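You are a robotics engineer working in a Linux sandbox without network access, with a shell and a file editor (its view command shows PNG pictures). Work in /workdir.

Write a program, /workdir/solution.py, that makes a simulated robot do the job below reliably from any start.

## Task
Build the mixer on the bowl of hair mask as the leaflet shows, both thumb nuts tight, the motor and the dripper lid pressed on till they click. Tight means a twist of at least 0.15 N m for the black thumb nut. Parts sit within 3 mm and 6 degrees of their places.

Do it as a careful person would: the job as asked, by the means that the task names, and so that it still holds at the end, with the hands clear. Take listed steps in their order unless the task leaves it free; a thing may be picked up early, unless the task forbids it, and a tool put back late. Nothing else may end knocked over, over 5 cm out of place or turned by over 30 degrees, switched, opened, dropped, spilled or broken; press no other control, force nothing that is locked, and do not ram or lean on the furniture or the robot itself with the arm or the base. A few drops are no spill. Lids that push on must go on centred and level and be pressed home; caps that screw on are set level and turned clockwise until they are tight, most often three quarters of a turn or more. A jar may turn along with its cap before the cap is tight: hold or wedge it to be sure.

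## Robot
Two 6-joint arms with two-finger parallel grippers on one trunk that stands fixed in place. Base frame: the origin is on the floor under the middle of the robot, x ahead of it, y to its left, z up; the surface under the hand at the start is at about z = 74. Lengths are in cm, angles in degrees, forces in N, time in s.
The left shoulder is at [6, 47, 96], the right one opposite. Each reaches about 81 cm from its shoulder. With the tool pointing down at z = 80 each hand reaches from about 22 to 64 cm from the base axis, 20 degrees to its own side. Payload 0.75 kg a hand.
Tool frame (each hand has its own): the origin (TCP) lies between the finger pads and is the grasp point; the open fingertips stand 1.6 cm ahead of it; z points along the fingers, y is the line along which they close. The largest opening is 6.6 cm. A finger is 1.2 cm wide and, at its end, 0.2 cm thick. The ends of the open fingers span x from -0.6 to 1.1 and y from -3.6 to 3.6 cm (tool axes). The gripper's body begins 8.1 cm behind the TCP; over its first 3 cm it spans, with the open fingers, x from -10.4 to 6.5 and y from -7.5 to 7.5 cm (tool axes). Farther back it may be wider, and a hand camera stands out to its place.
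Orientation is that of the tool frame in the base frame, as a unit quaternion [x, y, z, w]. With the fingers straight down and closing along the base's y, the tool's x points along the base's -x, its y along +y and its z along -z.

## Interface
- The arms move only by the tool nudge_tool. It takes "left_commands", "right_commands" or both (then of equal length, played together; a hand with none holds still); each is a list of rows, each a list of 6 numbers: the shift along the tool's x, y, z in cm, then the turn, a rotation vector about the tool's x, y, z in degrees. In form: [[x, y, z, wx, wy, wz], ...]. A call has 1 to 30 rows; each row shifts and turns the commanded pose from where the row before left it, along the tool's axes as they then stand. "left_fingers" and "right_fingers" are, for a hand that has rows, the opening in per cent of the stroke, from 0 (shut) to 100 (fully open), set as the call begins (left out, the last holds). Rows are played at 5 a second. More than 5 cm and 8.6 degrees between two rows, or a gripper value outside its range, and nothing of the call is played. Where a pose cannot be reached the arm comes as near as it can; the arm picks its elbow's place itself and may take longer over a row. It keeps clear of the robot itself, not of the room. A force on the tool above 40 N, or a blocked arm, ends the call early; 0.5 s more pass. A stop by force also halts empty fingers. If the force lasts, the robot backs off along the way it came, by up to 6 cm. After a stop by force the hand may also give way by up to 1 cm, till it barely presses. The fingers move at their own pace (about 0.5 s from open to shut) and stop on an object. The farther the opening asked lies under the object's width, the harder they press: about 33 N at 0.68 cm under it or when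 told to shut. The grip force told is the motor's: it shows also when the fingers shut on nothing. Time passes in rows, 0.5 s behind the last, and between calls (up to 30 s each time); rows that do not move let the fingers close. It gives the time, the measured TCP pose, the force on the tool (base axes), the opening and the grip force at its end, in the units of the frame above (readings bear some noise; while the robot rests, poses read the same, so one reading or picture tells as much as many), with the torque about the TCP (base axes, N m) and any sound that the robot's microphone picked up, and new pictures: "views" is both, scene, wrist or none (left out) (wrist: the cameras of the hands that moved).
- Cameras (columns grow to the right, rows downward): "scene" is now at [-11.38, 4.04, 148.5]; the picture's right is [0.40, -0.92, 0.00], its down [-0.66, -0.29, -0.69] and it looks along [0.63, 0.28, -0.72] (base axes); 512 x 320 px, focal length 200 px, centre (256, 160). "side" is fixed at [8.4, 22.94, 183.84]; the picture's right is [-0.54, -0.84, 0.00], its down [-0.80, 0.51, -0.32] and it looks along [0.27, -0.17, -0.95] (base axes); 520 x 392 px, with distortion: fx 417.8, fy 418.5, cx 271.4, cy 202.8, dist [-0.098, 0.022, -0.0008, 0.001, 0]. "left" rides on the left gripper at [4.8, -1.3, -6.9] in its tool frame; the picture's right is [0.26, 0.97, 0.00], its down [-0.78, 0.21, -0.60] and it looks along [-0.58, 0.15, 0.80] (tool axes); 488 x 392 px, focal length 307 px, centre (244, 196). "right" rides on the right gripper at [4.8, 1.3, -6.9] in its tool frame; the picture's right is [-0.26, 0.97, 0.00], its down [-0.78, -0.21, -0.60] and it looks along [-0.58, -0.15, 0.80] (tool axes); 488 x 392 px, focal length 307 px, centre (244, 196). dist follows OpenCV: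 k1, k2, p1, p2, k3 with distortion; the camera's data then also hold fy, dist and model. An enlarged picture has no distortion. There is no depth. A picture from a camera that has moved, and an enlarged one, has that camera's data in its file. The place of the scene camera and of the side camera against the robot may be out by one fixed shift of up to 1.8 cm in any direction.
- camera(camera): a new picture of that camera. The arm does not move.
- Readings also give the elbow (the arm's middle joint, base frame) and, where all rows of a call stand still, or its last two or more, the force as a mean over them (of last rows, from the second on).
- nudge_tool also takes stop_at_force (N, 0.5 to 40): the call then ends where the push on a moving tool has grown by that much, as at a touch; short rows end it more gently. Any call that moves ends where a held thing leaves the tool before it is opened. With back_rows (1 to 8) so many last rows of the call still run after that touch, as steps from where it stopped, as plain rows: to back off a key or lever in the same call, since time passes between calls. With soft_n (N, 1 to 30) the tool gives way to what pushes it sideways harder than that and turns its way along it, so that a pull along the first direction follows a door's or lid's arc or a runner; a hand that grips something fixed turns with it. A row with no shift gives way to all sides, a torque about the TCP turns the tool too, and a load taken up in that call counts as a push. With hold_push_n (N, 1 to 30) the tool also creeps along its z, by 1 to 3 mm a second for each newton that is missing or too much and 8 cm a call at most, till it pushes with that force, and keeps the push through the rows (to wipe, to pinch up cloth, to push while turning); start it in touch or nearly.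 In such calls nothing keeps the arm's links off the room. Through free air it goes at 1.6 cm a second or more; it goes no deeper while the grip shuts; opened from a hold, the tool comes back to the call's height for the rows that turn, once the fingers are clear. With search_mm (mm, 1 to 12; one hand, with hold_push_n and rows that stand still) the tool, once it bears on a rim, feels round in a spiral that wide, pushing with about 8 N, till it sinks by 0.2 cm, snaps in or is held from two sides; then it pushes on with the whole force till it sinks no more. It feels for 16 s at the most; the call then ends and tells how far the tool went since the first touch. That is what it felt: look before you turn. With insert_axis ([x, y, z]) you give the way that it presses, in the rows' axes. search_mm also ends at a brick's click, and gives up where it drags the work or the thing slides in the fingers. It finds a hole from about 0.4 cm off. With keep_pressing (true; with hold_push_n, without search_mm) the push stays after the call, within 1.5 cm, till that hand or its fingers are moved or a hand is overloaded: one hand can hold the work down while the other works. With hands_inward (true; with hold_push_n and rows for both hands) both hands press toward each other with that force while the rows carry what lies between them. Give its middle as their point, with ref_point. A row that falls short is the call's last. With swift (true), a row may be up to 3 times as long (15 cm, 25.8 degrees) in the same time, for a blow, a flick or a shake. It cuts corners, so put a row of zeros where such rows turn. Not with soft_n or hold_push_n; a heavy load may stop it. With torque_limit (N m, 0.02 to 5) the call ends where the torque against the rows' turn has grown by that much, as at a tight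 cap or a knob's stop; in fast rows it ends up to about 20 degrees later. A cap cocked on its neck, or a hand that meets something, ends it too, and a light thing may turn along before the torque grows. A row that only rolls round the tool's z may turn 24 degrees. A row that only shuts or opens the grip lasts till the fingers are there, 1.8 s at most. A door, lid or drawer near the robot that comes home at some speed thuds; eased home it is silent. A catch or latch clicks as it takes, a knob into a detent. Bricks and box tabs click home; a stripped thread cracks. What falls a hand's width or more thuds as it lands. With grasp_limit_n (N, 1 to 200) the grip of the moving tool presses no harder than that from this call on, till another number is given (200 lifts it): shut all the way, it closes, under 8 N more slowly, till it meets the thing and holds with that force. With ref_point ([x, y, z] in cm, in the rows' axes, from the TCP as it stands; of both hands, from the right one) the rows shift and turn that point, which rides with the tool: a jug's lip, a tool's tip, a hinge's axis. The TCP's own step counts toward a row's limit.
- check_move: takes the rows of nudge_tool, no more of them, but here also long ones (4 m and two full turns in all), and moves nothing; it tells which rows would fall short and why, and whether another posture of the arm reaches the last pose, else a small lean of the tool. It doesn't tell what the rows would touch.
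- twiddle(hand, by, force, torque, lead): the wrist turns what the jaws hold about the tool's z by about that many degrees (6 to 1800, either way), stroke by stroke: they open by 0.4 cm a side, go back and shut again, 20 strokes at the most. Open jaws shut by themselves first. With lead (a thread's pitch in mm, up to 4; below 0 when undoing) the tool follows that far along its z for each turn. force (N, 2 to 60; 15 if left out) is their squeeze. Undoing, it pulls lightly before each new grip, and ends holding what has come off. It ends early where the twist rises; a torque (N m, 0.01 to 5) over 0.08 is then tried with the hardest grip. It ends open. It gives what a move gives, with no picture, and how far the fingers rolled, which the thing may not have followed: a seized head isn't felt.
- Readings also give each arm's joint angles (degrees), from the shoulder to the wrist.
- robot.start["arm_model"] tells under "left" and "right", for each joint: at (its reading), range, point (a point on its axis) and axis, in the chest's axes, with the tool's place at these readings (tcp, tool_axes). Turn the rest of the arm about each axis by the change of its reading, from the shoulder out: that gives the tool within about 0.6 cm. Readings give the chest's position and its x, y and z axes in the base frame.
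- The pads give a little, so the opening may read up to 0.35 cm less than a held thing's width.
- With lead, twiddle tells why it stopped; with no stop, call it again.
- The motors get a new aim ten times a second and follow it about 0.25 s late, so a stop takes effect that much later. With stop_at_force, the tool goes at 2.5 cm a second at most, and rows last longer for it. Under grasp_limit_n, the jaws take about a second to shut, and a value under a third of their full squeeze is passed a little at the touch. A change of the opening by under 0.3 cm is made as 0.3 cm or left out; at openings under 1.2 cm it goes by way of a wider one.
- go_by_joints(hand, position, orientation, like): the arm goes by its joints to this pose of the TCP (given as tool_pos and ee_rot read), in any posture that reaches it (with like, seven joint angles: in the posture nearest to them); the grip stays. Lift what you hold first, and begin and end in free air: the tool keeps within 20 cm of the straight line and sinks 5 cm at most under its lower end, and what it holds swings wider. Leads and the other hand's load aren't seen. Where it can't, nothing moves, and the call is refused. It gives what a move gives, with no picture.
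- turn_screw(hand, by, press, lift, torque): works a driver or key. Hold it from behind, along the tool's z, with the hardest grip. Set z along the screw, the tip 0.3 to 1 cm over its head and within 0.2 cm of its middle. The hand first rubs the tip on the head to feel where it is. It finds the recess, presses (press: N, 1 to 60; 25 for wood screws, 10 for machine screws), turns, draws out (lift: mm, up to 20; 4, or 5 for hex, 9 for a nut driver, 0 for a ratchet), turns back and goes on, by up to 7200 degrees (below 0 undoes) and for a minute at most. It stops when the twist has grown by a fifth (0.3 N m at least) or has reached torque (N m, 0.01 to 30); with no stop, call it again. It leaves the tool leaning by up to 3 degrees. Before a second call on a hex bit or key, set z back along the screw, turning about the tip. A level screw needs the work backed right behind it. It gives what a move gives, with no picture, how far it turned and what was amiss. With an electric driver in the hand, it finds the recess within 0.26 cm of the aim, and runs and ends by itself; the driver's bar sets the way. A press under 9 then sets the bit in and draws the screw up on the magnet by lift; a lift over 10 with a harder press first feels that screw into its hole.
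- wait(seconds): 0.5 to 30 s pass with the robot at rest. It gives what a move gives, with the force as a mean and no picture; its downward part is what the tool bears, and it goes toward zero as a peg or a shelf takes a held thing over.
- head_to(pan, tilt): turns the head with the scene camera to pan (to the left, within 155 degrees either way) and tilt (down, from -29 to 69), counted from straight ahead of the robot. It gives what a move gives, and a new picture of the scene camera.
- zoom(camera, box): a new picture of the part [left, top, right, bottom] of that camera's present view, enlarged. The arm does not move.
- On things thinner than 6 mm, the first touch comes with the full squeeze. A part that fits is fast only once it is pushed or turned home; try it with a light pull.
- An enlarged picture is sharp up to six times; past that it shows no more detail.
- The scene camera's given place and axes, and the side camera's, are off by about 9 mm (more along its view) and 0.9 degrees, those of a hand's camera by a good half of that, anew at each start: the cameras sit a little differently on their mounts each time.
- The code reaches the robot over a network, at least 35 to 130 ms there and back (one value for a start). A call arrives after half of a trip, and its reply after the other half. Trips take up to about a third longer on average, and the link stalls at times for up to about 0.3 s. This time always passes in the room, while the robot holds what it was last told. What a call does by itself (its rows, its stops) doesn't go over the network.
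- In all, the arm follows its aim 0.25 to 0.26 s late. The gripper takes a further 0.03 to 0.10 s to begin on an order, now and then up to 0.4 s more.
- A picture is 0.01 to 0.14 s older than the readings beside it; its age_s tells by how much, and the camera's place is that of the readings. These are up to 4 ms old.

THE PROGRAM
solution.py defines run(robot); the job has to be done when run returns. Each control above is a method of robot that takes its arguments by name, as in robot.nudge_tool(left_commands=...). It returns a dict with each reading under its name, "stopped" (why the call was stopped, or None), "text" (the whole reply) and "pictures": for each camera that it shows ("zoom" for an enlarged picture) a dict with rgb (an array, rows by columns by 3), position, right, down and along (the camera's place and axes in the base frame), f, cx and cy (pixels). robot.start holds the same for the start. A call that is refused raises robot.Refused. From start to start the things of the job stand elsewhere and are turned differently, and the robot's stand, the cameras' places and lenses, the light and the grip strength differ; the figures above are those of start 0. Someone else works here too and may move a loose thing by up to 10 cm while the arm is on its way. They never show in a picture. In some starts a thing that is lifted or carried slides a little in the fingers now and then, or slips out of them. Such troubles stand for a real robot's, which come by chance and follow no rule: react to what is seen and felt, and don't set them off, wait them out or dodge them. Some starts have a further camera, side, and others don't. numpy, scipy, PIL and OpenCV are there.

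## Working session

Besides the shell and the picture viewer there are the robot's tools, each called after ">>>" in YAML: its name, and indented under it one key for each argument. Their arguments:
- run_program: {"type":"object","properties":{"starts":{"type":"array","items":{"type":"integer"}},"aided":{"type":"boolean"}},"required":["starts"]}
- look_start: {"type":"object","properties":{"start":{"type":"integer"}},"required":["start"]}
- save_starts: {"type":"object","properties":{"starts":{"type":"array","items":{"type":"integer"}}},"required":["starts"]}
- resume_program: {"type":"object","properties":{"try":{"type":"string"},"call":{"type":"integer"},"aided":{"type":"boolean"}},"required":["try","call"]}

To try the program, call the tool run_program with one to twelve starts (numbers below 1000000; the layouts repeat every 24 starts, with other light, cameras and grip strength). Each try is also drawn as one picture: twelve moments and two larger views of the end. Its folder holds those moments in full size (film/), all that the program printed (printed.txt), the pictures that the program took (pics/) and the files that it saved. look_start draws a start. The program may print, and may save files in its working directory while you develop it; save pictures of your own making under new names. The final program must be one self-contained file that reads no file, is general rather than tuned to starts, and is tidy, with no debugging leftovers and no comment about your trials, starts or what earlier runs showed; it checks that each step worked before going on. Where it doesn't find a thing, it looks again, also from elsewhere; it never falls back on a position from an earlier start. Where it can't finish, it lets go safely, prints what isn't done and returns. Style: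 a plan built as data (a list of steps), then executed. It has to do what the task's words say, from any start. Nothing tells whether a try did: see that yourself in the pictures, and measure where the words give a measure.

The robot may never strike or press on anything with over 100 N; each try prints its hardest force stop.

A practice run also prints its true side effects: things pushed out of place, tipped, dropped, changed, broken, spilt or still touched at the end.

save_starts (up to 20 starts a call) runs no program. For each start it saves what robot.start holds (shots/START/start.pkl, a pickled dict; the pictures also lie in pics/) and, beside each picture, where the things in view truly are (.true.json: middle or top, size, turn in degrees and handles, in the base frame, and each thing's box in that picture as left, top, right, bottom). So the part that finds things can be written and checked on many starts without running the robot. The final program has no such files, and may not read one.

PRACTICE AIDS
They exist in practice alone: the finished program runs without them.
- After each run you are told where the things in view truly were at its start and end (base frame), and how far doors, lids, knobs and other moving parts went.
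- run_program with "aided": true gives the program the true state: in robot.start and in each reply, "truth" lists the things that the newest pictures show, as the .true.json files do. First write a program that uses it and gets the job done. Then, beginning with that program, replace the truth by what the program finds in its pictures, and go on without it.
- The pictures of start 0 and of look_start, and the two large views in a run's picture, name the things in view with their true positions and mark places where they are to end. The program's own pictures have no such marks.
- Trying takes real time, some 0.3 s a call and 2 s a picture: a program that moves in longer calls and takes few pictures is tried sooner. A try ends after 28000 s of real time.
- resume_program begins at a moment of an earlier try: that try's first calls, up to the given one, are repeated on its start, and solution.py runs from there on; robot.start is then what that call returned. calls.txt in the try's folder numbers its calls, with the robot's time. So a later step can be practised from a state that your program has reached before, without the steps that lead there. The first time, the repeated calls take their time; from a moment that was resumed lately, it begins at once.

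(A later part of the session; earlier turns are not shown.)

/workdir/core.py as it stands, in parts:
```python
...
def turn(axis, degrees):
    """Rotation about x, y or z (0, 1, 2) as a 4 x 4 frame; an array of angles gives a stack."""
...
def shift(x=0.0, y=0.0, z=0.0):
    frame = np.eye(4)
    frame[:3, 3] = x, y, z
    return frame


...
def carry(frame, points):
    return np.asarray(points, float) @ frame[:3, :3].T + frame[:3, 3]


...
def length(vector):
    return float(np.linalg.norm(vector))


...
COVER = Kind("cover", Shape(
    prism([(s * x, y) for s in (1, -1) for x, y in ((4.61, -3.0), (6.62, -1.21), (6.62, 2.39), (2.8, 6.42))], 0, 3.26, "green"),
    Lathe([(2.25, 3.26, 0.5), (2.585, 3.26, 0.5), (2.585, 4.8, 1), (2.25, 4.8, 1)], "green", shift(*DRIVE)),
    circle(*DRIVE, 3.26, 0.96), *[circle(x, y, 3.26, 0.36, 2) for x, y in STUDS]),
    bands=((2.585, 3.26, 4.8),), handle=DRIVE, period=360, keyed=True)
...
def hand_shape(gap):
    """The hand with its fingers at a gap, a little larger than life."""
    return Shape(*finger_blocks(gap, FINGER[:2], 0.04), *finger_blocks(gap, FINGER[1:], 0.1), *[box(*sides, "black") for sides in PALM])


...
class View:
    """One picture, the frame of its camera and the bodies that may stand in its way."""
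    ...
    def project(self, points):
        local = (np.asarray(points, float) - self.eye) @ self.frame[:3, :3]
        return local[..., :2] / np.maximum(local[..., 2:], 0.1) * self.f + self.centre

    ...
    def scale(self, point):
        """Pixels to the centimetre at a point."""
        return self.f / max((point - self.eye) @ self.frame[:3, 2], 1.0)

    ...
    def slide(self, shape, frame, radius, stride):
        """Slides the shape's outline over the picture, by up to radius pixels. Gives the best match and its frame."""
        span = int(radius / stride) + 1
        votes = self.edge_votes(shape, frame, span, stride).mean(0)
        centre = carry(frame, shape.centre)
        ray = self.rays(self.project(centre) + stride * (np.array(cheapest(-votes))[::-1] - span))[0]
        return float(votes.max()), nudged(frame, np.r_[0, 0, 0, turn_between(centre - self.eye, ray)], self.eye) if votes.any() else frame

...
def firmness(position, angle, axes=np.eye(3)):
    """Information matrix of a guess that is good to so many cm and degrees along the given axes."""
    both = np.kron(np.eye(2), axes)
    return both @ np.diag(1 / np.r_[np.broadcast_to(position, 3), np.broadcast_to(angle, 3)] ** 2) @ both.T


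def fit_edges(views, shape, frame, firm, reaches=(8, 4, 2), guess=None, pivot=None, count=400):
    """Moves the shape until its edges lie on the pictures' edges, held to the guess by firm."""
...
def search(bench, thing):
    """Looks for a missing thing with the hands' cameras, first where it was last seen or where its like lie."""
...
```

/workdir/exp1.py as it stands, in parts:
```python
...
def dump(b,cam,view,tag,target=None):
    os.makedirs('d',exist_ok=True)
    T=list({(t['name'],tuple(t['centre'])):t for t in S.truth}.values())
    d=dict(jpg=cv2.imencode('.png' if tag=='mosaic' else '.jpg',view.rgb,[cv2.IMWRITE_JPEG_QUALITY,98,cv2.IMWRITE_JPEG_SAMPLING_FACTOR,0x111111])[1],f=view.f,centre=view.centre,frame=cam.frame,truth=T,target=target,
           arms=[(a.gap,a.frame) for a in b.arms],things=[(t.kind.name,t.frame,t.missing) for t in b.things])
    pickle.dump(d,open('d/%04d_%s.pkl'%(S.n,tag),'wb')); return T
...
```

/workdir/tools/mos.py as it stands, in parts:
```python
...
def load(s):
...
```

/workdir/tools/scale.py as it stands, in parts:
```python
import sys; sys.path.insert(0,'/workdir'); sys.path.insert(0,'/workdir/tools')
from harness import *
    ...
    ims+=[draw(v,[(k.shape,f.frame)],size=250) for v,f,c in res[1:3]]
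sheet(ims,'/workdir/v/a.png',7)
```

>>> run_program:
  starts: [24,25,26,27,28,29,30,31,32,33,34,35]
  aided: true

```text
start 24: the program ran to its end; ended at 255 s after 138 calls; force stops 0; side effects: none; picture: runs/039_start24/film.png
truly, at the start (base frame, cm): mixer bowl middle [46.6, 19.0, 78.4], turned -99.0 degrees; wire beater middle [34.2, 56.9, 80.0], turned -25.0 degrees; grey bush middle [27.8, 43.2, 74.9], turned -39.0 degrees; orange gear middle [33.9, -25.6, 75.4], turned 122.0 degrees; wire beater middle [35.0, 37.4, 80.0], turned -135.0 degrees; grey bush middle [41.6, 59.8, 75.5], turned -95.0 degrees; orange gear middle [57.9, -23.8, 75.6], turned 105.0 degrees; bowl lid middle [50.5, 39.7, 77.5], turned 78.0 degrees; blue gear middle [37.4, -6.7, 76.1], turned 91.0 degrees; gear cover middle [45.4, -6.2, 77.2], turned -92.0 degrees; oil dripper middle [57.8, 2.2, 77.1], turned 139.0 degrees; red drip pin middle [57.3, -18.1, 78.7], turned -92.0 degrees; black thumb nut middle [55.7, -14.8, 75.8], turned -109.0 degrees; black thumb nut middle [37.0, -1.3, 75.8], turned -4.0 degrees; cordless motor middle [47.2, -23.2, 77.0], turned 74.0 degrees; dripper lid middle [60.6, -12.1, 75.5], turned -97.0 degrees
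truly, at the end (base frame, cm): mixer bowl middle [46.6, 19.0, 78.4], turned -99.0 degrees; wire beater middle [41.9, 57.5, 76.3], turned 131.0 degrees; grey bush middle [27.8, 43.2, 74.9], turned -39.0 degrees; orange gear middle [33.9, -25.6, 75.4], turned 122.0 degrees; wire beater middle [35.0, 37.4, 80.0], turned -135.0 degrees; grey bush middle [55.8, 58.7, 75.5], turned 125.0 degrees; orange gear middle [57.9, -23.8, 75.6], turned 105.0 degrees; bowl lid middle [50.5, 39.7, 77.5], turned 78.0 degrees; blue gear middle [37.4, -6.7, 76.1], turned 91.0 degrees; gear cover middle [45.4, -6.2, 77.2], turned -92.0 degrees; oil dripper middle [57.8, 2.2, 77.1], turned 139.0 degrees; red drip pin middle [57.3, -18.1, 78.7], turned -92.0 degrees; black thumb nut middle [55.7, -14.8, 75.8], turned -109.0 degrees; black thumb nut middle [37.0, -1.3, 75.8], turned -4.0 degrees; cordless motor middle [47.2, -23.2, 77.0], turned 74.0 degrees; dripper lid middle [60.6, -12.1, 75.5], turned -97.0 degrees

start 25: the program ran to its end; ended at 251 s after 137 calls; force stops 0; side effects: none; picture: runs/039_start25/film.png
truly, at the start (base frame, cm): mixer bowl middle [38.7, 21.0, 78.4], turned -114.0 degrees; wire beater middle [30.0, 72.0, 79.2], turned -123.0 degrees; grey bush middle [36.1, 56.3, 75.5], turned -72.0 degrees; orange gear middle [31.1, 3.2, 75.6], turned 30.0 degrees; wire beater middle [38.8, 62.5, 80.0], turned 5.0 degrees; grey bush middle [33.6, 61.8, 75.5], turned -146.0 degrees; orange gear middle [30.8, -13.1, 75.6], turned 146.0 degrees; bowl lid middle [53.0, 58.0, 77.5], turned -75.0 degrees; blue gear middle [33.4, -21.6, 75.9], turned -110.0 degrees; gear cover middle [42.1, -2.2, 77.2], turned -95.0 degrees; oil dripper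 middle [55.8, 3.6, 77.9], turned 78.0 degrees; red drip pin middle [54.9, -15.3, 78.7], turned -95.0 degrees; black thumb nut middle [52.4, -10.4, 75.8], turned 88.0 degrees; black thumb nut middle [33.6, -2.8, 75.8], turned -91.0 degrees; cordless motor middle [49.0, -17.4, 77.0], turned 48.0 degrees; dripper lid middle [58.0, -8.0, 75.5], turned -99.0 degrees
truly, at the end (base frame, cm): mixer bowl middle [38.7, 21.0, 78.4], turned -114.0 degrees; wire beater middle [30.0, 72.0, 79.2], turned -123.0 degrees; grey bush middle [36.1, 56.3, 75.5], turned -72.0 degrees; orange gear middle [31.1, 3.2, 75.6], turned 30.0 degrees; wire beater middle [38.8, 62.5, 80.0], turned 5.0 degrees; grey bush middle [33.6, 61.8, 75.5], turned -146.0 degrees; orange gear middle [30.8, -13.1, 75.6], turned 146.0 degrees; bowl lid middle [53.0, 58.0, 77.5], turned -75.0 degrees; blue gear middle [33.4, -21.6, 75.9], turned -110.0 degrees; gear cover middle [42.1, -2.2, 77.2], turned -95.0 degrees; oil dripper middle [55.8, 3.6, 77.9], turned 78.0 degrees; red drip pin middle [54.9, -15.3, 78.7], turned -95.0 degrees; black thumb nut middle [52.4, -10.4, 75.8], turned 88.0 degrees; black thumb nut middle [33.6, -2.8, 75.8], turned -91.0 degrees; cordless motor middle [49.0, -17.4, 77.0], turned 48.0 degrees; dripper lid middle [58.0, -8.0, 75.5], turned -99.0 degrees

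start 26: the program ran to its end; ended at 245 s after 138 calls; force stops 0; side effects: none; picture: runs/039_start26/film.png
truly, at the start (base frame, cm): mixer bowl middle [42.6, 12.9, 78.4], turned -102.0 degrees; wire beater middle [35.7, 56.0, 80.0], turned -148.0 degrees; grey bush middle [45.3, 55.4, 75.5], turned 71.0 degrees; orange gear middle [46.7, -20.3, 75.6], turned -141.0 degrees; wire beater middle [31.7, 32.9, 80.0], turned 174.0 degrees; grey bush middle [55.8, 47.2, 75.5], turned -53.0 degrees; orange gear middle [37.5, -11.4, 75.6], turned -7.0 degrees; bowl lid middle [47.2, 34.5, 77.5], turned 2.0 degrees; blue gear middle [39.4, -5.7, 76.1], turned 30.0 degrees; gear cover middle [48.0, -5.5, 77.2], turned -93.0 degrees; oil dripper middle [58.2, -26.7, 77.9], turned -79.0 degrees; red drip pin middle [56.7, -21.5, 78.7], turned -92.0 degrees; black thumb nut middle [42.9, -30.9, 75.0], turned 135.0 degrees; black thumb nut middle [32.3, -24.7, 75.8], turned -4.0 degrees; cordless motor middle [50.0, -28.1, 77.0], turned 142.0 degrees; dripper lid middle [39.4, -21.5, 75.5], turned 140.0 degrees
truly, at the end (base frame, cm): mixer bowl middle [42.6, 12.9, 78.4], turned -102.0 degrees; wire beater middle [35.7, 56.0, 80.0], turned -148.0 degrees; grey bush middle [45.3, 55.4, 75.5], turned 71.0 degrees; orange gear middle [46.7, -20.3, 75.6], turned -141.0 degrees; wire beater middle [31.7, 32.9, 80.0], turned 174.0 degrees; grey bush middle [55.8, 47.2, 75.5], turned -53.0 degrees; orange gear middle [37.5, -11.4, 75.6], turned -7.0 degrees; bowl lid middle [47.2, 34.5, 77.5], turned 2.0 degrees; blue gear middle [39.4, -5.7, 76.1], turned 30.0 degrees; gear cover middle [48.0, -5.5, 77.2], turned -93.0 degrees; oil dripper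 middle [58.2, -26.7, 77.9], turned -79.0 degrees; red drip pin middle [56.7, -21.5, 78.7], turned -92.0 degrees; black thumb nut middle [42.9, -30.9, 75.0], turned 135.0 degrees; black thumb nut middle [32.3, -24.7, 75.8], turned -4.0 degrees; cordless motor middle [50.0, -28.1, 77.0], turned 142.0 degrees; dripper lid middle [39.4, -21.5, 75.5], turned 140.0 degrees

start 27: the program ran to its end; ended at 254 s after 141 calls; force stops 0; side effects: none; picture: runs/039_start27/film.png
truly, at the start (base frame, cm): mixer bowl middle [55.6, 5.3, 78.4], turned 150.0 degrees; wire beater middle [48.1, 49.1, 80.0], turned -60.0 degrees; grey bush middle [54.7, 26.3, 75.5], turned 33.0 degrees; orange gear middle [37.3, -6.9, 75.3], turned 24.0 degrees; wire beater middle [36.4, 16.0, 75.5], turned 170.0 degrees; grey bush middle [44.6, 29.1, 75.5], turned 139.0 degrees; orange gear middle [40.3, -33.6, 75.6], turned -179.0 degrees; bowl lid middle [61.5, 39.5, 77.5], turned 180.0 degrees; blue gear middle [62.6, -33.1, 76.1], turned 33.0 degrees; gear cover middle [48.2, -16.0, 77.2], turned -90.0 degrees; oil dripper middle [60.5, -12.5, 78.1], turned -90.0 degrees; red drip pin middle [60.5, -27.5, 78.7], turned -90.0 degrees; black thumb nut middle [40.4, -20.3, 75.8], turned -110.0 degrees; black thumb nut middle [57.4, -35.8, 75.0], turned -136.0 degrees; cordless motor middle [49.7, -33.7, 77.0], turned -72.0 degrees; dripper lid middle [60.4, -22.0, 75.5], turned -134.0 degrees
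truly, at the end (base frame, cm): mixer bowl middle [55.6, 5.3, 78.4], turned 150.0 degrees; wire beater middle [48.1, 49.1, 80.0], turned -60.0 degrees; grey bush middle [54.7, 26.3, 75.5], turned 33.0 degrees; orange gear middle [37.3, -6.9, 75.3], turned 24.0 degrees; wire beater middle [36.4, 16.0, 75.5], turned 170.0 degrees; grey bush middle [44.6, 29.1, 75.5], turned 139.0 degrees; orange gear middle [40.3, -33.6, 75.6], turned -179.0 degrees; bowl lid middle [61.5, 39.5, 77.5], turned 180.0 degrees; blue gear middle [62.6, -33.1, 76.1], turned 33.0 degrees; gear cover middle [48.2, -16.0, 77.2], turned -90.0 degrees; oil dripper middle [60.5, -12.5, 78.1], turned -90.0 degrees; red drip pin middle [60.5, -27.5, 78.7], turned -90.0 degrees; black thumb nut middle [40.4, -20.3, 75.8], turned -110.0 degrees; black thumb nut middle [57.4, -35.8, 75.0], turned -136.0 degrees; cordless motor middle [49.7, -33.7, 77.0], turned -72.0 degrees; dripper lid middle [60.4, -22.0, 75.5], turned -134.0 degrees

start 28: the program ran to its end; ended at 232 s after 131 calls; force stops 0; side effects: none; picture: runs/039_start28/film.png
truly, at the start (base frame, cm): mixer bowl middle [49.3, 14.9, 78.4], turned 76.0 degrees; wire beater middle [48.6, 54.0, 80.0], turned 137.0 degrees; grey bush middle [31.6, 56.0, 75.0], turned 80.0 degrees; orange gear middle [36.3, -7.0, 75.6], turned -120.0 degrees; wire beater middle [39.2, 46.9, 80.0], turned -99.0 degrees; grey bush middle [42.2, 54.2, 75.5], turned 108.0 degrees; orange gear middle [39.9, -16.1, 75.6], turned -39.0 degrees; bowl lid middle [54.0, 38.5, 77.5], turned -90.0 degrees; blue gear middle [42.9, -25.6, 76.1], turned 81.0 degrees; gear cover middle [48.9, -8.3, 77.2], turned -86.0 degrees; oil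 dripper middle [60.9, -31.8, 75.9], turned -177.0 degrees; red drip pin middle [61.9, -19.0, 78.7], turned -86.0 degrees; black thumb nut middle [65.6, -25.2, 75.8], turned 44.0 degrees; black thumb nut middle [56.3, -10.8, 75.8], turned -2.0 degrees; cordless motor middle [50.5, -23.4, 77.0], turned -2.0 degrees; dripper lid middle [61.4, -11.5, 75.5], turned -86.0 degrees
truly, at the end (base frame, cm): mixer bowl middle [49.3, 14.9, 78.4], turned 76.0 degrees; wire beater middle [48.6, 54.0, 80.0], turned 137.0 degrees; grey bush middle [31.6, 56.0, 75.0], turned 80.0 degrees; orange gear middle [36.3, -7.0, 75.6], turned -120.0 degrees; wire beater middle [39.2, 46.9, 80.0], turned -99.0 degrees; grey bush middle [42.2, 54.2, 75.5], turned 108.0 degrees; orange gear middle [39.9, -16.1, 75.6], turned -39.0 degrees; bowl lid middle [54.0, 38.5, 77.5], turned -90.0 degrees; blue gear middle [42.9, -25.6, 76.1], turned 81.0 degrees; gear cover middle [48.9, -8.3, 77.2], turned -86.0 degrees; oil dripper middle [60.9, -31.8, 75.9], turned -177.0 degrees; red drip pin middle [61.9, -19.0, 78.7], turned -86.0 degrees; black thumb nut middle [65.6, -25.2, 75.8], turned 44.0 degrees; black thumb nut middle [56.3, -10.8, 75.8], turned -2.0 degrees; cordless motor middle [50.5, -23.4, 77.0], turned -2.0 degrees; dripper lid middle [61.4, -11.5, 75.5], turned -86.0 degrees

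start 29: the program ran to its end; ended at 234 s after 138 calls; force stops 0; side effects: none; picture: runs/039_start29/film.png
truly, at the start (base frame, cm): mixer bowl middle [42.7, 22.6, 78.4], turned 66.0 degrees; wire beater middle [37.0, 50.2, 80.0], turned -94.0 degrees; grey bush middle [27.1, 54.0, 75.0], turned -79.0 degrees; orange gear middle [33.0, 3.0, 75.6], turned -90.0 degrees; wire beater middle [34.7, 38.1, 80.0], turned -55.0 degrees; grey bush middle [35.3, 66.8, 74.7], turned -119.0 degrees; orange gear middle [33.9, -5.8, 75.6], turned -128.0 degrees; bowl lid middle [50.5, 45.6, 77.5], turned 165.0 degrees; blue gear middle [29.4, -21.0, 75.8], turned -93.0 degrees; gear cover middle [43.2, -1.0, 77.2], turned -90.0 degrees; oil dripper middle [56.6, -1.2, 77.9], turned 39.0 degrees; red drip pin middle [55.5, -12.5, 78.7], turned -90.0 degrees; black thumb nut middle [48.4, -10.7, 75.8], turned -86.0 degrees; black thumb nut middle [36.3, -16.8, 75.8], turned -137.0 degrees; cordless motor middle [44.8, -19.0, 77.0], turned 116.0 degrees; dripper lid middle [59.9, -19.4, 75.5], turned 11.0 degrees
truly, at the end (base frame, cm): mixer bowl middle [42.7, 22.6, 78.4], turned 66.0 degrees; wire beater middle [37.0, 50.2, 80.0], turned -94.0 degrees; grey bush middle [27.1, 54.0, 75.0], turned -79.0 degrees; orange gear middle [33.0, 3.0, 75.6], turned -90.0 degrees; wire beater middle [34.7, 38.1, 80.0], turned -55.0 degrees; grey bush middle [35.3, 66.8, 74.7], turned -119.0 degrees; orange gear middle [33.9, -5.8, 75.6], turned -128.0 degrees; bowl lid middle [50.5, 45.6, 77.5], turned 165.0 degrees; blue gear middle [29.4, -21.0, 75.8], turned -93.0 degrees; gear cover middle [43.2, -1.0, 77.2], turned -90.0 degrees; oil dripper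 middle [56.6, -1.2, 77.9], turned 39.0 degrees; red drip pin middle [55.5, -12.5, 78.7], turned -90.0 degrees; black thumb nut middle [48.4, -10.7, 75.8], turned -86.0 degrees; black thumb nut middle [36.3, -16.8, 75.8], turned -137.0 degrees; cordless motor middle [44.8, -19.0, 77.0], turned 116.0 degrees; dripper lid middle [59.9, -19.4, 75.5], turned 11.0 degrees

start 30: the program ran to its end; ended at 254 s after 139 calls; force stops 0; side effects: none; picture: runs/039_start30/film.png
truly, at the start (base frame, cm): mixer bowl middle [42.4, 24.7, 78.4], turned 56.0 degrees; wire beater middle [34.3, 71.9, 75.6], turned -166.0 degrees; grey bush middle [30.1, 52.2, 75.5], turned -51.0 degrees; orange gear middle [33.7, 7.4, 75.5], turned 76.0 degrees; wire beater middle [31.8, 73.8, 75.5], turned 176.0 degrees; grey bush middle [50.2, 59.6, 75.5], turned -45.0 degrees; orange gear middle [33.8, -12.9, 75.6], turned 3.0 degrees; bowl lid middle [49.0, 48.6, 77.5], turned -90.0 degrees; blue gear middle [54.0, -19.2, 76.1], turned -131.0 degrees; gear cover middle [43.1, 4.9, 77.2], turned 88.0 degrees; oil dripper middle [61.8, -0.4, 75.7], turned -40.0 degrees; red drip pin middle [55.5, -12.5, 78.7], turned -90.0 degrees; black thumb nut middle [33.7, -3.7, 75.8], turned 53.0 degrees; black thumb nut middle [29.7, -5.9, 75.8], turned 5.0 degrees; cordless motor middle [46.3, -6.6, 77.0], turned -23.0 degrees; dripper lid middle [39.0, -21.0, 75.2], turned 141.0 degrees
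truly, at the end (base frame, cm): mixer bowl middle [42.4, 24.7, 78.4], turned 56.0 degrees; wire beater middle [34.3, 71.9, 75.6], turned -166.0 degrees; grey bush middle [30.1, 52.2, 75.5], turned -51.0 degrees; orange gear middle [33.7, 7.4, 75.5], turned 76.0 degrees; wire beater middle [31.8, 73.8, 75.5], turned 176.0 degrees; grey bush middle [50.2, 59.6, 75.5], turned -45.0 degrees; orange gear middle [33.8, -12.9, 75.6], turned 3.0 degrees; bowl lid middle [49.0, 48.6, 77.5], turned -90.0 degrees; blue gear middle [54.0, -19.2, 76.1], turned -131.0 degrees; gear cover middle [43.1, 4.9, 77.2], turned 88.0 degrees; oil dripper middle [61.8, -0.4, 75.7], turned -40.0 degrees; red drip pin middle [55.5, -12.5, 78.7], turned -90.0 degrees; black thumb nut middle [33.7, -3.7, 75.8], turned 53.0 degrees; black thumb nut middle [29.7, -5.9, 75.8], turned 5.0 degrees; cordless motor middle [46.3, -6.6, 77.0], turned -23.0 degrees; dripper lid middle [39.0, -21.0, 75.2], turned 141.0 degrees

start 31: the program ran to its end; ended at 239 s after 139 calls; force stops 0; side effects: none; picture: runs/039_start31/film.png
truly, at the start (base frame, cm): mixer bowl middle [49.4, 17.8, 78.4], turned 67.0 degrees; wire beater middle [29.9, 45.0, 80.0], turned 109.0 degrees; grey bush middle [30.7, 61.3, 74.8], turned 106.0 degrees; orange gear middle [30.9, -7.8, 75.6], turned -85.0 degrees; wire beater middle [39.7, 58.6, 80.0], turned 14.0 degrees; grey bush middle [38.7, 35.9, 75.5], turned 96.0 degrees; orange gear middle [28.4, -26.2, 75.3], turned 168.0 degrees; bowl lid middle [51.8, 41.5, 77.5], turned 84.0 degrees; blue gear middle [46.2, -25.9, 75.8], turned -122.0 degrees; gear cover middle [43.2, -6.0, 77.2], turned -90.0 degrees; oil dripper middle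 [53.2, 1.6, 77.9], turned -1.0 degrees; red drip pin middle [55.5, -17.5, 78.7], turned -90.0 degrees; black thumb nut middle [60.8, -6.2, 75.0], turned -19.0 degrees; black thumb nut middle [51.6, -4.5, 75.8], turned 134.0 degrees; cordless motor middle [58.1, -26.6, 76.7], turned -20.0 degrees; dripper lid middle [30.7, 3.0, 75.2], turned 92.0 degrees
truly, at the end (base frame, cm): mixer bowl middle [49.4, 17.8, 78.4], turned 67.0 degrees; wire beater middle [29.9, 45.0, 80.0], turned 109.0 degrees; grey bush middle [30.7, 61.3, 74.8], turned 106.0 degrees; orange gear middle [30.9, -7.8, 75.6], turned -85.0 degrees; wire beater middle [39.7, 58.6, 80.0], turned 14.0 degrees; grey bush middle [38.7, 35.9, 75.5], turned 96.0 degrees; orange gear middle [28.4, -26.2, 75.3], turned 168.0 degrees; bowl lid middle [51.8, 41.5, 77.5], turned 84.0 degrees; blue gear middle [46.2, -25.9, 75.8], turned -122.0 degrees; gear cover middle [43.2, -6.0, 77.2], turned -90.0 degrees; oil dripper middle [53.2, 1.6, 77.9], turned -1.0 degrees; red drip pin middle [55.5, -17.5, 78.7], turned -90.0 degrees; black thumb nut middle [60.8, -6.2, 75.0], turned -19.0 degrees; black thumb nut middle [51.6, -4.5, 75.8], turned 134.0 degrees; cordless motor middle [58.1, -26.6, 76.7], turned -20.0 degrees; dripper lid middle [30.7, 3.0, 75.2], turned 92.0 degrees

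start 32: the program ran to its end; ended at 260 s after 134 calls; force stops 0; side effects: none; picture: runs/039_start32/film.png
truly, at the start (base frame, cm): mixer bowl middle [56.7, 18.2, 78.4], turned 8.0 degrees; wire beater middle [33.0, 62.7, 79.2], turned 38.0 degrees; grey bush middle [43.7, 57.8, 75.5], turned -114.0 degrees; orange gear middle [38.4, 7.9, 75.4], turned 175.0 degrees; wire beater middle [60.8, 47.3, 80.0], turned 90.0 degrees; grey bush middle [39.0, 59.8, 75.5], turned 163.0 degrees; orange gear middle [35.8, -0.9, 75.6], turned -44.0 degrees; bowl lid middle [58.7, 65.4, 77.5], turned -118.0 degrees; blue gear middle [34.2, -15.5, 76.1], turned 156.0 degrees; gear cover middle [48.2, -1.0, 77.2], turned -90.0 degrees; oil dripper middle [58.2, -7.3, 77.9], turned -97.0 degrees; red drip pin middle [60.5, -12.5, 78.7], turned -90.0 degrees; black thumb nut middle [38.1, -25.2, 75.0], turned -170.0 degrees; black thumb nut middle [69.1, -10.3, 75.0], turned 104.0 degrees; cordless motor middle [47.5, -10.7, 77.0], turned 71.0 degrees; dripper lid middle [57.9, -18.3, 75.5], turned -53.0 degrees
truly, at the end (base frame, cm): mixer bowl middle [56.7, 18.2, 78.4], turned 8.0 degrees; wire beater middle [33.0, 62.7, 79.2], turned 38.0 degrees; grey bush middle [43.7, 57.8, 75.5], turned -114.0 degrees; orange gear middle [38.4, 7.9, 75.4], turned 175.0 degrees; wire beater middle [60.8, 47.3, 80.0], turned 90.0 degrees; grey bush middle [39.0, 59.8, 75.5], turned 163.0 degrees; orange gear middle [35.8, -0.9, 75.6], turned -44.0 degrees; bowl lid middle [58.7, 65.4, 77.5], turned -118.0 degrees; blue gear middle [34.2, -15.5, 76.1], turned 156.0 degrees; gear cover middle [48.2, -1.0, 77.2], turned -90.0 degrees; oil dripper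 middle [58.2, -7.3, 77.9], turned -97.0 degrees; red drip pin middle [60.5, -12.5, 78.7], turned -90.0 degrees; black thumb nut middle [38.1, -25.2, 75.0], turned -170.0 degrees; black thumb nut middle [69.1, -10.3, 75.0], turned 104.0 degrees; cordless motor middle [47.5, -10.7, 77.0], turned 71.0 degrees; dripper lid middle [57.9, -18.3, 75.5], turned -53.0 degrees

start 33: the program ran to its end; ended at 243 s after 137 calls; force stops 0; side effects: none; picture: runs/039_start33/film.png
truly, at the start (base frame, cm): mixer bowl middle [53.5, 12.5, 78.4], turned -173.0 degrees; wire beater middle [31.4, 38.9, 80.0], turned 172.0 degrees; grey bush middle [45.2, 58.7, 75.5], turned 143.0 degrees; orange gear middle [30.0, 1.7, 75.4], turned -164.0 degrees; wire beater middle [38.2, 54.4, 80.0], turned 143.0 degrees; grey bush middle [29.2, 46.9, 75.5], turned 131.0 degrees; orange gear middle [32.1, -4.7, 75.6], turned 10.0 degrees; bowl lid middle [52.3, 37.3, 77.5], turned 172.0 degrees; blue gear middle [32.8, -25.2, 76.1], turned -160.0 degrees; gear cover middle [41.9, -6.7, 77.2], turned -89.0 degrees; oil dripper middle [46.6, -17.9, 77.9], turned -2.0 degrees; red drip pin middle [54.5, -17.9, 78.7], turned -89.0 degrees; black thumb nut middle [63.6, -14.2, 75.0], turned 59.0 degrees; black thumb nut middle [57.0, -22.2, 75.8], turned -10.0 degrees; cordless motor middle [29.3, -19.1, 77.0], turned 63.0 degrees; dripper lid middle [48.2, -24.0, 75.5], turned -61.0 degrees
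truly, at the end (base frame, cm): mixer bowl middle [53.5, 12.5, 78.4], turned -173.0 degrees; wire beater middle [31.4, 38.9, 80.0], turned 172.0 degrees; grey bush middle [45.2, 58.7, 75.5], turned 143.0 degrees; orange gear middle [30.0, 1.7, 75.4], turned -164.0 degrees; wire beater middle [38.2, 54.4, 80.0], turned 143.0 degrees; grey bush middle [29.2, 46.9, 75.5], turned 131.0 degrees; orange gear middle [32.1, -4.7, 75.6], turned 10.0 degrees; bowl lid middle [52.3, 37.3, 77.5], turned 172.0 degrees; blue gear middle [32.8, -25.2, 76.1], turned -160.0 degrees; gear cover middle [41.9, -6.7, 77.2], turned -89.0 degrees; oil dripper middle [46.6, -17.9, 77.9], turned -2.0 degrees; red drip pin middle [54.5, -17.9, 78.7], turned -89.0 degrees; black thumb nut middle [63.6, -14.2, 75.0], turned 59.0 degrees; black thumb nut middle [57.0, -22.2, 75.8], turned -10.0 degrees; cordless motor middle [29.3, -19.1, 77.0], turned 63.0 degrees; dripper lid middle [48.2, -24.0, 75.5], turned -61.0 degrees

start 34: the program ran to its end; ended at 225 s after 134 calls; force stops 0; side effects: none; picture: runs/039_start34/film.png
truly, at the start (base frame, cm): mixer bowl middle [48.9, 19.0, 78.4], turned -17.0 degrees; wire beater middle [35.9, 49.8, 80.0], turned -143.0 degrees; grey bush middle [36.0, 59.0, 75.5], turned -33.0 degrees; orange gear middle [36.0, 0.5, 75.6], turned 160.0 degrees; wire beater middle [52.1, 57.7, 80.0], turned -16.0 degrees; grey bush middle [42.9, 61.9, 74.8], turned 11.0 degrees; orange gear middle [34.1, -13.1, 75.6], turned 57.0 degrees; bowl lid middle [51.6, 40.7, 77.5], turned 75.0 degrees; blue gear middle [39.5, -23.7, 76.1], turned 140.0 degrees; gear cover middle [47.4, -5.6, 77.2], turned -90.0 degrees; oil dripper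 middle [63.0, -2.9, 77.9], turned -91.0 degrees; red drip pin middle [59.8, -17.1, 78.7], turned -90.0 degrees; black thumb nut middle [57.2, -13.4, 75.8], turned 124.0 degrees; black thumb nut middle [65.6, -23.6, 75.0], turned -27.0 degrees; cordless motor middle [51.1, -22.8, 77.0], turned 108.0 degrees; dripper lid middle [50.4, -16.0, 75.5], turned -76.0 degrees
truly, at the end (base frame, cm): mixer bowl middle [48.9, 19.0, 78.4], turned -17.0 degrees; wire beater middle [35.9, 49.8, 80.0], turned -143.0 degrees; grey bush middle [36.0, 59.0, 75.5], turned -33.0 degrees; orange gear middle [36.0, 0.5, 75.6], turned 160.0 degrees; wire beater middle [52.1, 57.7, 80.0], turned -16.0 degrees; grey bush middle [42.9, 61.9, 74.8], turned 11.0 degrees; orange gear middle [34.1, -13.1, 75.6], turned 57.0 degrees; bowl lid middle [51.6, 40.7, 77.5], turned 75.0 degrees; blue gear middle [39.5, -23.7, 76.1], turned 140.0 degrees; gear cover middle [41.9, -8.3, 77.2], turned -90.0 degrees; oil dripper middle [63.0, -2.9, 77.9], turned -91.0 degrees; red drip pin middle [59.8, -17.1, 78.7], turned -90.0 degrees; black thumb nut middle [57.2, -13.4, 75.8], turned 124.0 degrees; black thumb nut middle [65.6, -23.6, 75.0], turned -27.0 degrees; cordless motor middle [51.1, -22.8, 77.0], turned 70.0 degrees; dripper lid middle [50.4, -16.0, 75.5], turned -76.0 degrees

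start 35: the program ran to its end; ended at 238 s after 138 calls; force stops 0; side effects: none; picture: runs/039_start35/film.png
truly, at the start (base frame, cm): mixer bowl middle [38.8, 7.2, 78.4], turned 87.0 degrees; wire beater middle [32.7, 33.3, 80.0], turned 138.0 degrees; grey bush middle [38.9, 51.8, 75.5], turned 23.0 degrees; orange gear middle [29.3, -10.8, 75.6], turned 150.0 degrees; wire beater middle [37.5, 45.1, 80.0], turned 47.0 degrees; grey bush middle [45.5, 48.3, 75.5], turned -126.0 degrees; orange gear middle [34.6, -20.0, 75.6], turned 169.0 degrees; bowl lid middle [52.7, 31.3, 77.5], turned 177.0 degrees; blue gear middle [30.0, -29.2, 76.1], turned 103.0 degrees; gear cover middle [43.2, -15.5, 77.2], turned -92.0 degrees; oil dripper middle [51.8, -12.3, 77.9], turned -152.0 degrees; red drip pin middle [54.9, -27.5, 78.7], turned -92.0 degrees; black thumb nut middle [65.2, -8.9, 75.0], turned 63.0 degrees; black thumb nut middle [55.9, -39.5, 75.0], turned 106.0 degrees; cordless motor middle [48.8, -35.8, 76.8], turned -24.0 degrees; dripper lid middle [58.9, -22.8, 75.5], turned -165.0 degrees
truly, at the end (base frame, cm): mixer bowl middle [38.8, 7.2, 78.4], turned 87.0 degrees; wire beater middle [32.7, 33.3, 80.0], turned 138.0 degrees; grey bush middle [38.9, 51.8, 75.5], turned 23.0 degrees; orange gear middle [29.3, -10.8, 75.6], turned 150.0 degrees; wire beater middle [37.5, 45.1, 80.0], turned 47.0 degrees; grey bush middle [45.5, 48.3, 75.5], turned -126.0 degrees; orange gear middle [34.6, -20.0, 75.6], turned 169.0 degrees; bowl lid middle [52.7, 31.3, 77.5], turned 177.0 degrees; blue gear middle [30.0, -29.2, 76.1], turned 103.0 degrees; gear cover middle [43.2, -15.5, 77.2], turned -92.0 degrees; oil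 dripper middle [51.8, -12.3, 77.9], turned -152.0 degrees; red drip pin middle [54.9, -27.5, 78.7], turned -92.0 degrees; black thumb nut middle [65.2, -8.9, 75.0], turned 63.0 degrees; black thumb nut middle [55.9, -39.5, 75.0], turned 106.0 degrees; cordless motor middle [48.8, -35.8, 76.8], turned -24.0 degrees; dripper lid middle [58.9, -22.8, 75.5], turned -165.0 degrees
```

```bash
cd /workdir; grep -h "moved\|MISHAP\|!" runs/039_start24/log.txt runs/039_start34/log.txt | grep -v camera; grep -c . runs/039_start*/log.txt | head -3; grep -H "short [0-9]" runs/039_start*/log.txt | grep -v "short 0.[0-4]" | head; grep -h CHECKPOINT runs/039_start*/log.txt | head -3; cat > /tmp/t.py <<'E'
import pickle,glob
seen=None
for f in sorted(glob.glob('runs/039_start24/d/*.pkl')):
    d=pickle.load(open(f,'rb'))
    b=[(t['name'][:4],t['centre'],t['tilt']) for t in d['truth'] if t['name'] in('wire beater','grey bush') and t['centre'][1]>50]
    if b: print(f[-14:],b,d['arms'][0][1][:3,3].round(1))
E
python3 /tmp/t.py
```

```text
  30   moved gear cover [47.4, -5.6, 77.2] -90.0 -> [41.9, -8.3, 77.2] -90.0
  30   moved cordless motor [51.1, -22.8, 77.0] 108.0 -> [51.1, -22.8, 77.0] 70.0
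runs/039_start24/log.txt:207
runs/039_start25/log.txt:185
runs/039_start26/log.txt:190
  59 CHECKPOINT cal call 59 real 420 cpu 59 robot 164.9
  58 CHECKPOINT cal call 58 real 400 cpu 57 robot 156.8
  59 CHECKPOINT cal call 59 real 402 cpu 58 robot 168.4
018_mosaic.pkl [('wire', [34.2, 56.9, 80.0], 0), ('grey', [41.6, 59.8, 75.5], 0)] [ 35.5  57.8 109.1]
/0061_wide.pkl [('wire', [34.2, 56.9, 80.0], 0), ('grey', [41.6, 59.8, 75.5], 0)] [ 34.   58.2 109.7]
/0062_zoom.pkl [('wire', [34.2, 56.9, 80.0], 0), ('grey', [41.6, 59.8, 75.5], 0)] [ 34.   58.2 109.7]
/0064_wide.pkl [('wire', [34.2, 56.9, 80.0], 0), ('grey', [41.6, 59.8, 75.5], 0)] [ 34.   58.2 109.8]
/0065_zoom.pkl [('wire', [34.2, 56.9, 80.0], 0), ('grey', [41.6, 59.8, 75.5], 0)] [ 34.   58.2 109.8]
/0067_wide.pkl [('wire', [34.2, 56.9, 80.0], 0), ('grey', [41.6, 59.8, 75.5], 0)] [ 34.   58.2 109.8]
/0068_zoom.pkl [('wire', [34.2, 56.9, 80.0], 0), ('grey', [41.6, 59.8, 75.5], 0)] [ 34.   58.2 109.8]
/0070_wide.pkl [('wire', [34.2, 56.9, 80.0], 0), ('grey', [41.6, 59.8, 75.5], 0)] [ 33.9  58.2 109.9]
/0071_zoom.pkl [('wire', [34.2, 56.9, 80.0], 0), ('grey', [41.6, 59.8, 75.5], 0)] [ 33.9  58.2 109.9]
/0073_wide.pkl [('wire', [34.2, 56.9, 80.0], 0), ('grey', [41.6, 59.8, 75.5], 0)] [ 33.9  58.2 110. ]
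/0074_zoom.pkl [('wire', [34.2, 56.9, 80.0], 0), ('grey', [41.6, 59.8, 75.5], 0)] [ 33.9  58.2 110. ]
/0076_wide.pkl [('wire', [34.2, 56.9, 80.0], 0), ('grey', [41.6, 59.8, 75.5], 0)] [ 33.9  58.2 110. ]
/0077_zoom.pkl [('wire', [34.2, 56.9, 80.0], 0), ('grey', [41.6, 59.8, 75.5], 0)] [ 33.9  58.2 110. ]
/0079_wide.pkl [('wire', [34.2, 56.9, 80.0], 0), ('grey', [41.6, 59.8, 75.5], 0)] [ 33.9  58.2 110. ]
/0080_zoom.pkl [('wire', [34.2, 56.9, 80.0], 0), ('grey', [41.6, 59.8, 75.5], 0)] [ 33.9  58.2 110. ]
/0082_wide.pkl [('wire', [34.2, 56.9, 80.0], 0), ('grey', [41.6, 59.8, 75.5], 0)] [ 33.9  58.2 110.1]
/0083_zoom.pkl [('wire', [34.2, 56.9, 80.0], 0), ('grey', [41.6, 59.8, 75.5], 0)] [ 33.9  58.2 110.1]
/0085_wide.pkl [('wire', [34.2, 56.9, 80.0], 0), ('grey', [41.6, 59.8, 75.5], 0)] [ 33.9  58.2 110.1]
/0086_zoom.pkl [('wire', [34.2, 56.9, 80.0], 0), ('grey', [41.6, 59.8, 75.5], 0)] [ 33.9  58.2 110.1]
/0088_wide.pkl [('wire', [34.2, 56.9, 80.0], 0), ('grey', [41.6, 59.8, 75.5], 0)] [ 33.9  58.2 110.1]
/0089_zoom.pkl [('wire', [34.2, 56.9, 80.0], 0), ('grey', [41.6, 59.8, 75.5], 0)] [ 33.9  58.2 110.1]
/0091_wide.pkl [('wire', [34.2, 56.9, 80.0], 0), ('grey', [41.6, 59.8, 75.5], 0)] [ 33.9  58.2 110.1]
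/0092_zoom.pkl [('wire', [34.2, 56.9, 80.0], 0), ('grey', [41.6, 59.8, 75.5], 0)] [ 33.9  58.2 110.1]
/0094_wide.pkl [('wire', [34.2, 56.9, 80.0], 0), ('grey', [41.6, 59.8, 75.5], 0)] [ 33.9  58.2 110.1]
/0095_zoom.pkl [('wire', [34.2, 56.9, 80.0], 0), ('grey', [41.6, 59.8, 75.5], 0)] [ 33.9  58.2 110.1]
/0097_wide.pkl [('wire', [34.2, 56.9, 80.0], 0), ('grey', [41.6, 59.8, 75.5], 0)] [ 33.9  58.2 110.1]
/0098_zoom.pkl [('wire', [34.2, 56.9, 80.0], 0), ('grey', [41.6, 59.8, 75.5], 0)] [ 33.9  58.2 110.1]
/0100_wide.pkl [('wire', [34.2, 56.9, 80.0], 0), ('grey', [41.6, 59.8, 75.5], 0)] [ 33.9  58.2 110.1]
/0101_zoom.pkl [('wire', [34.2, 56.9, 80.0], 0), ('grey', [41.6, 59.8, 75.5], 0)] [ 33.9  58.2 110.1]
/0103_wide.pkl [('wire', [34.2, 56.9, 80.0], 0), ('grey', [41.6, 59.8, 75.5], 0)] [ 33.9  58.2 110.1]
/0104_zoom.pkl [('wire', [34.2, 56.9, 80.0], 0), ('grey', [41.6, 59.8, 75.5], 0)] [ 33.9  58.2 110.1]
/0106_wide.pkl [('wire', [34.2, 56.9, 80.0], 0), ('grey', [41.6, 59.8, 75.5], 0)] [ 33.9  58.2 110.1]
/0107_zoom.pkl [('wire', [34.2, 56.9, 80.0], 0), ('grey', [41.6, 59.8, 75.5], 0)] [ 33.9  58.2 110.1]
/0109_wide.pkl [('wire', [34.2, 56.9, 80.0], 0), ('grey', [41.6, 59.8, 75.5], 0)] [ 33.9  58.2 110.1]
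/0110_zoom.pkl [('wire', [34.2, 56.9, 80.0], 0), ('grey', [41.6, 59.8, 75.5], 0)] [ 33.9  58.2 110.1]
/0112_wide.pkl [('wire', [34.2, 56.9, 80.0], 0), ('grey', [41.6, 59.8, 75.5], 0)] [ 33.9  58.2 110.1]
/0113_zoom.pkl [('wire', [34.2, 56.9, 80.0], 0), ('grey', [41.6, 59.8, 75.5], 0)] [ 33.9  58.2 110.1]
/0116_wide.pkl [('wire', [34.2, 56.9, 80.0], 0), ('grey', [41.6, 59.8, 75.5], 0)] [37.1 34.6 91.6]
/0117_zoom.pkl [('wire', [34.2, 56.9, 80.0], 0), ('grey', [41.6, 59.8, 75.5], 0)] [37.1 34.6 91.6]
/0119_wide.pkl [('wire', [34.2, 56.9, 80.0], 0), ('grey', [41.6, 59.8, 75.5], 0)] [40.7 41.3 89.8]
/0120_zoom.pkl [('wire', [34.2, 56.9, 80.0], 0), ('grey', [41.6, 59.8, 75.5], 0)] [40.7 41.3 89.8]
/0122_wide.pkl [('wire', [34.2, 56.9, 80.0], 0), ('grey', [41.6, 59.8, 75.5], 0)] [29.7 40.6 82.6]
/0123_zoom.pkl [('wire', [34.2, 56.9, 80.0], 0), ('grey', [41.6, 59.8, 75.5], 0)] [29.7 40.6 82.6]
/0125_wide.pkl [('wire', [34.3, 57.1, 80.0], 3), ('grey', [41.6, 59.8, 75.5], 0)] [31.4 46.5 81.5]
/0126_zoom.pkl [('wire', [34.8, 57.4, 80.0], 8), ('grey', [41.6, 59.8, 75.5], 0)] [31.4 46.5 81.5]
/0128_wide.pkl [('wire', [41.9, 57.5, 76.3], 89), ('grey', [55.8, 58.7, 75.5], 0)] [36.4 59.4 91.4]
/0129_zoom.pkl [('wire', [41.9, 57.5, 76.3], 89), ('grey', [55.8, 58.7, 75.5], 0)] [36.4 59.4 91.4]
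/0131_wide.pkl [('wire', [41.9, 57.5, 76.3], 89), ('grey', [55.8, 58.7, 75.5], 0)] [34.1 52.8 91.3]
/0132_zoom.pkl [('wire', [41.9, 57.5, 76.3], 89), ('grey', [55.8, 58.7, 75.5], 0)] [34.1 52.8 91.3]
/0134_wide.pkl [('wire', [41.9, 57.5, 76.3], 89), ('grey', [55.8, 58.7, 75.5], 0)] [42.7 58.6 83.6]
/0135_zoom.pkl [('wire', [41.9, 57.5, 76.3], 89), ('grey', [55.8, 58.7, 75.5], 0)] [42.7 58.6 83.6]
/0137_wide.pkl [('wire', [41.9, 57.5, 76.3], 89), ('grey', [55.8, 58.7, 75.5], 0)] [41.2 64.6 82.1]
/0138_zoom.pkl [('wire', [41.9, 57.5, 76.3], 89), ('grey', [55.8, 58.7, 75.5], 0)] [41.2 64.6 82.1]
```

```bash
cd /workdir; grep -h "spot" runs/039_start*/log.txt | grep -c .; for s in 24 25 26 27 28 29 30 31 32 33 34 35; do echo "== $s"; grep "spot" runs/039_start$s/log.txt | python3 -c "
import sys,re
for l in sys.stdin:
    m=re.search(r'spot (.*?) \d+ (.*)',l); n,r=m.groups()
    sc=re.findall(r'\[([^\]]*)\]',r)
    best=[float(x) for x in sc[-1].split()]
    bad='MISSING' in r
    if 'true' in r:
        e=[float(x) for x in sc[1].split()]; t=re.search(r'tilt (\d+) true .*\] (\d+) ',r); a,b=map(int,t.groups())
        bad=max(map(abs,e))>3.5 or min(abs(a-b),abs(180-a-b) if 30<b<150 else 999)>20
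    if bad or best[0]<0.3: print('  ',n,r)
"; done
```

```text
228
== 24
   orange gear MISSING [0.2  0.19]
   beater MISSING [0.24 0.19]
== 25
   blue gear [ 33.25 -22.04  75.47] tilt 106 true [-0.15 -0.44 -0.43] 31 [0.49 0.36]
   drip pin [ 64.59 -18.31  74.86] tilt 91 true [ 9.69 -3.01 -3.84] 0 [0.33 0.33]
   thumb nut [33.98 63.42 75.8 ] tilt 0 true [ 0.38 66.22  0.  ] 0 [0.36 0.33]
   bush [34.19 -2.72 74.7 ] tilt 0 true [ -1.91 -59.02  -0.8 ] 0 [0.54 0.5 ]
== 26
== 27
   beater MISSING [0.2 0.2]
== 28
   thumb nut [39.84 52.4  75.8 ] tilt 0 true [-16.46  63.2    0.  ] 0 [0.27 0.27]
   bush MISSING [0.24 0.22]
== 29
   thumb nut [35.23 64.7  75.03] tilt 2 true [-13.17  75.4   -0.77] 0 [0.55 0.52]
   bush [ 49.09 -11.99  75.5 ] tilt 0 true [ 21.99 -65.99   0.5 ] 90 [0.47 0.35]
   beater MISSING [0.22 0.19]
== 30
   beater MISSING [0.19 0.18]
   beater MISSING [0.19 0.18]
== 31
   orange gear MISSING [0.21 0.21]
   thumb nut [30.29 59.67 75.14] tilt 13 true [-21.31  64.17  -0.66] 0 [0.49 0.41]
   bush [50.95 -4.62 75.5 ] tilt 0 true [ 12.25 -40.52   0.  ] 0 [0.43 0.43]
== 32
   thumb nut [ 66.86 -10.83  75.09] tilt 85 true [-2.24 -0.53  0.09] 180 [0.5  0.49]
   bush [37.19 57.2  75.74] tilt 46 true [-1.81 -2.6   0.24] 0 [0.38 0.38]
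== 33
   drip pin [ 56.36 -17.8   75.52] tilt 89 true [ 1.86  0.1  -3.18] 0 [0.59 0.55]
== 34
== 35
   thumb nut [62.32 -8.06 75.09] tilt 85 true [-2.88  0.84  0.09] 180 [0.52 0.52]
   beater MISSING [0.21 0.18]
```

```bash
cd /workdir; cat > tools/dat.py <<'E'
import sys; sys.path.insert(0,'/workdir')
from harness import *
def load(f):
    d=pickle.load(open(f,'rb')); v=View(dict(rgb=cv2.imdecode(d['jpg'],1),f=d['f'],cx=d['centre'][0]+0.5,cy=d['centre'][1]+0.5),d['frame']); return v,d
def mosaic(s): return load(glob.glob(f'/workdir/runs/*_start{s}/d/*mosaic.pkl')[0])
def patch(v,p,r=3.0,size=110):
    c=v.project(p); h=max(int(r*v.scale(np.array(p))),5); x,y=c.round().astype(int)
    im=cv2.copyMakeBorder(v.rgb,h+200,h+200,h+200,h+200,cv2.BORDER_CONSTANT)[y+200:y+200+2*h,x+200:x+200+2*h]
    return cv2.resize(im,(size,size),interpolation=cv2.INTER_CUBIC) if im.size else np.zeros((size,size,3),np.uint8)
def offset(v,d):
    """believed minus true, from the cover"""
    t=[t for t in d['truth'] if t['name']=='gear cover'][0]; F=[F for n,F,m in d['things'] if n=='cover'][0]
    return carry(F,COVER.shape.centre)-t['centre']
E
cat > /tmp/t.py <<'E'
import sys; sys.path.insert(0,'/workdir/tools')
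from dat import *
rows=[]
for s in range(24,36):
    v,d=mosaic(s); o=offset(v,d); r=[]
    for n,rad in (('black thumb nut',3.5),('grey bush',3.5),('wire beater',7.5)):
        T=[t for t in d['truth'] if t['name']==n]
        for k in range(2): r.append(patch(v,T[k]['centre']+o,rad,84) if k<len(T) else np.zeros((84,84,3),np.uint8))
    rows.append(np.hstack(r))
cv2.imwrite('/workdir/v/a.png',np.hstack([np.vstack(rows[:6]),np.vstack(rows[6:])])[:,:,::-1])
E
python3 /tmp/t.py
```

```text
(no output)
```

View /workdir/v/a.png

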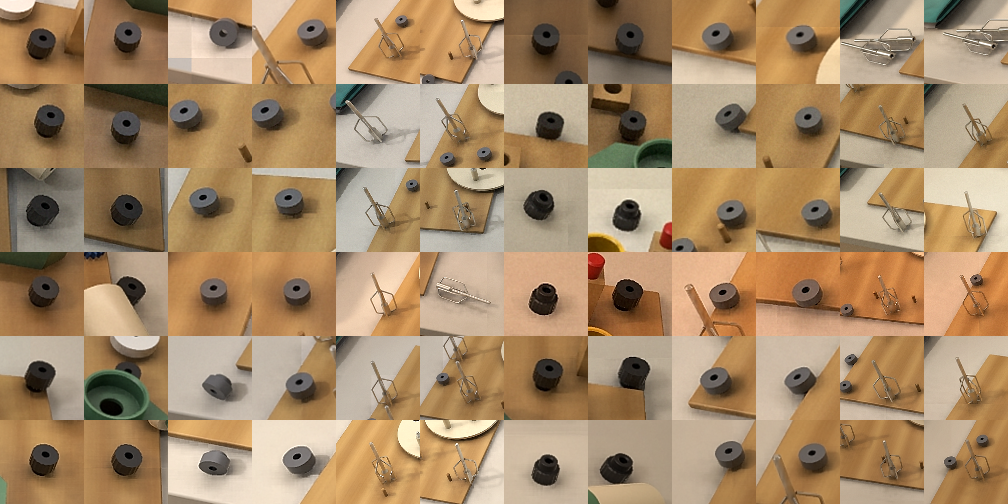

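```bash
cd /workdir; cat > tools/label.py <<'E'
"""Fits the true things in the dumped pictures by their edges; saves frames."""
from dat import *
def frames_for(k,tilt):
    out=[]
    for t in {tilt,180-tilt} if 25<tilt<155 else {tilt}:
        for spin in ([0] if not k.period or t<5 and k is not BEATER else [0,k.period/2] if k is not BEATER else [0,22,45,67]):
            F=turn(1,t)@turn(2,spin); F=shift(*-carry(F,k.shape.centre))@F
            out+=list(turn(2,np.arange(0,360,10 if k in(BEATER,PIN,MOTOR) else 20) if 5<t<175 else np.arange(0,k.period,5.) if k.keyed else np.zeros(1))@F)
    return out
def fit(v,k,c,tilt,rad):
    sc=v.scale(c); st=2 if k.shape.radius*sc<70 else 4
    sl=sorted((v.slide(k.shape,shift(*c)@F,rad*sc,st) for F in frames_for(k,tilt)),key=lambda x:-x[0])[:5]
    size=k.shape.radius*sc
    fs=[fit_edges([v],k.shape,F,firmness((1,1,0.6),3),(12,8,4,2) if size>100 else (6,4,2) if size>40 else (4,3,2)) for _,F in sl]
    return max(fs,key=lambda f:f.score+f.worst)
for s in map(int,sys.argv[1:]):
    out={}
    for f in sorted(glob.glob(f'/workdir/runs/*_start{s}/d/*.pkl')):
        v,d=load(f); v.screens=[(hand_shape(round(g,1)),F) for g,F in d['arms']]
        o=offset(v,d) if 'mosaic' in f or any(t['name']=='gear cover' for t in d['truth']) else o
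        T=[t for t in d['truth'] if t['name'] in TRUE] if 'mosaic' in f else [min([t for t in d['truth'] if t['name']==d['target']['name']] or [d['target']],key=lambda t:length(np.subtract(t['centre'],d['target']['centre'])))]
        for t in T:
            k=TRUE[t['name']]
            if k is BOWL: continue
            r=fit(v,k,np.array(t['centre'])+o*(1,1,0),t['tilt'],1.6)
            out.setdefault(f,[]).append((k.name,r.frame,r.score,r.worst,r.seen,t))
    pickle.dump(out,open(f'/workdir/v/lab{s}.pkl','wb'))
E
cd tools; (python3 label.py 24 25 26 27 28 29 & python3 label.py 30 31 32 33 34 35; wait); ls ../v/lab*
```

```text
../v/lab24.pkl
../v/lab25.pkl
../v/lab26.pkl
../v/lab27.pkl
../v/lab28.pkl
../v/lab29.pkl
../v/lab30.pkl
../v/lab31.pkl
../v/lab32.pkl
../v/lab33.pkl
../v/lab34.pkl
../v/lab35.pkl
```

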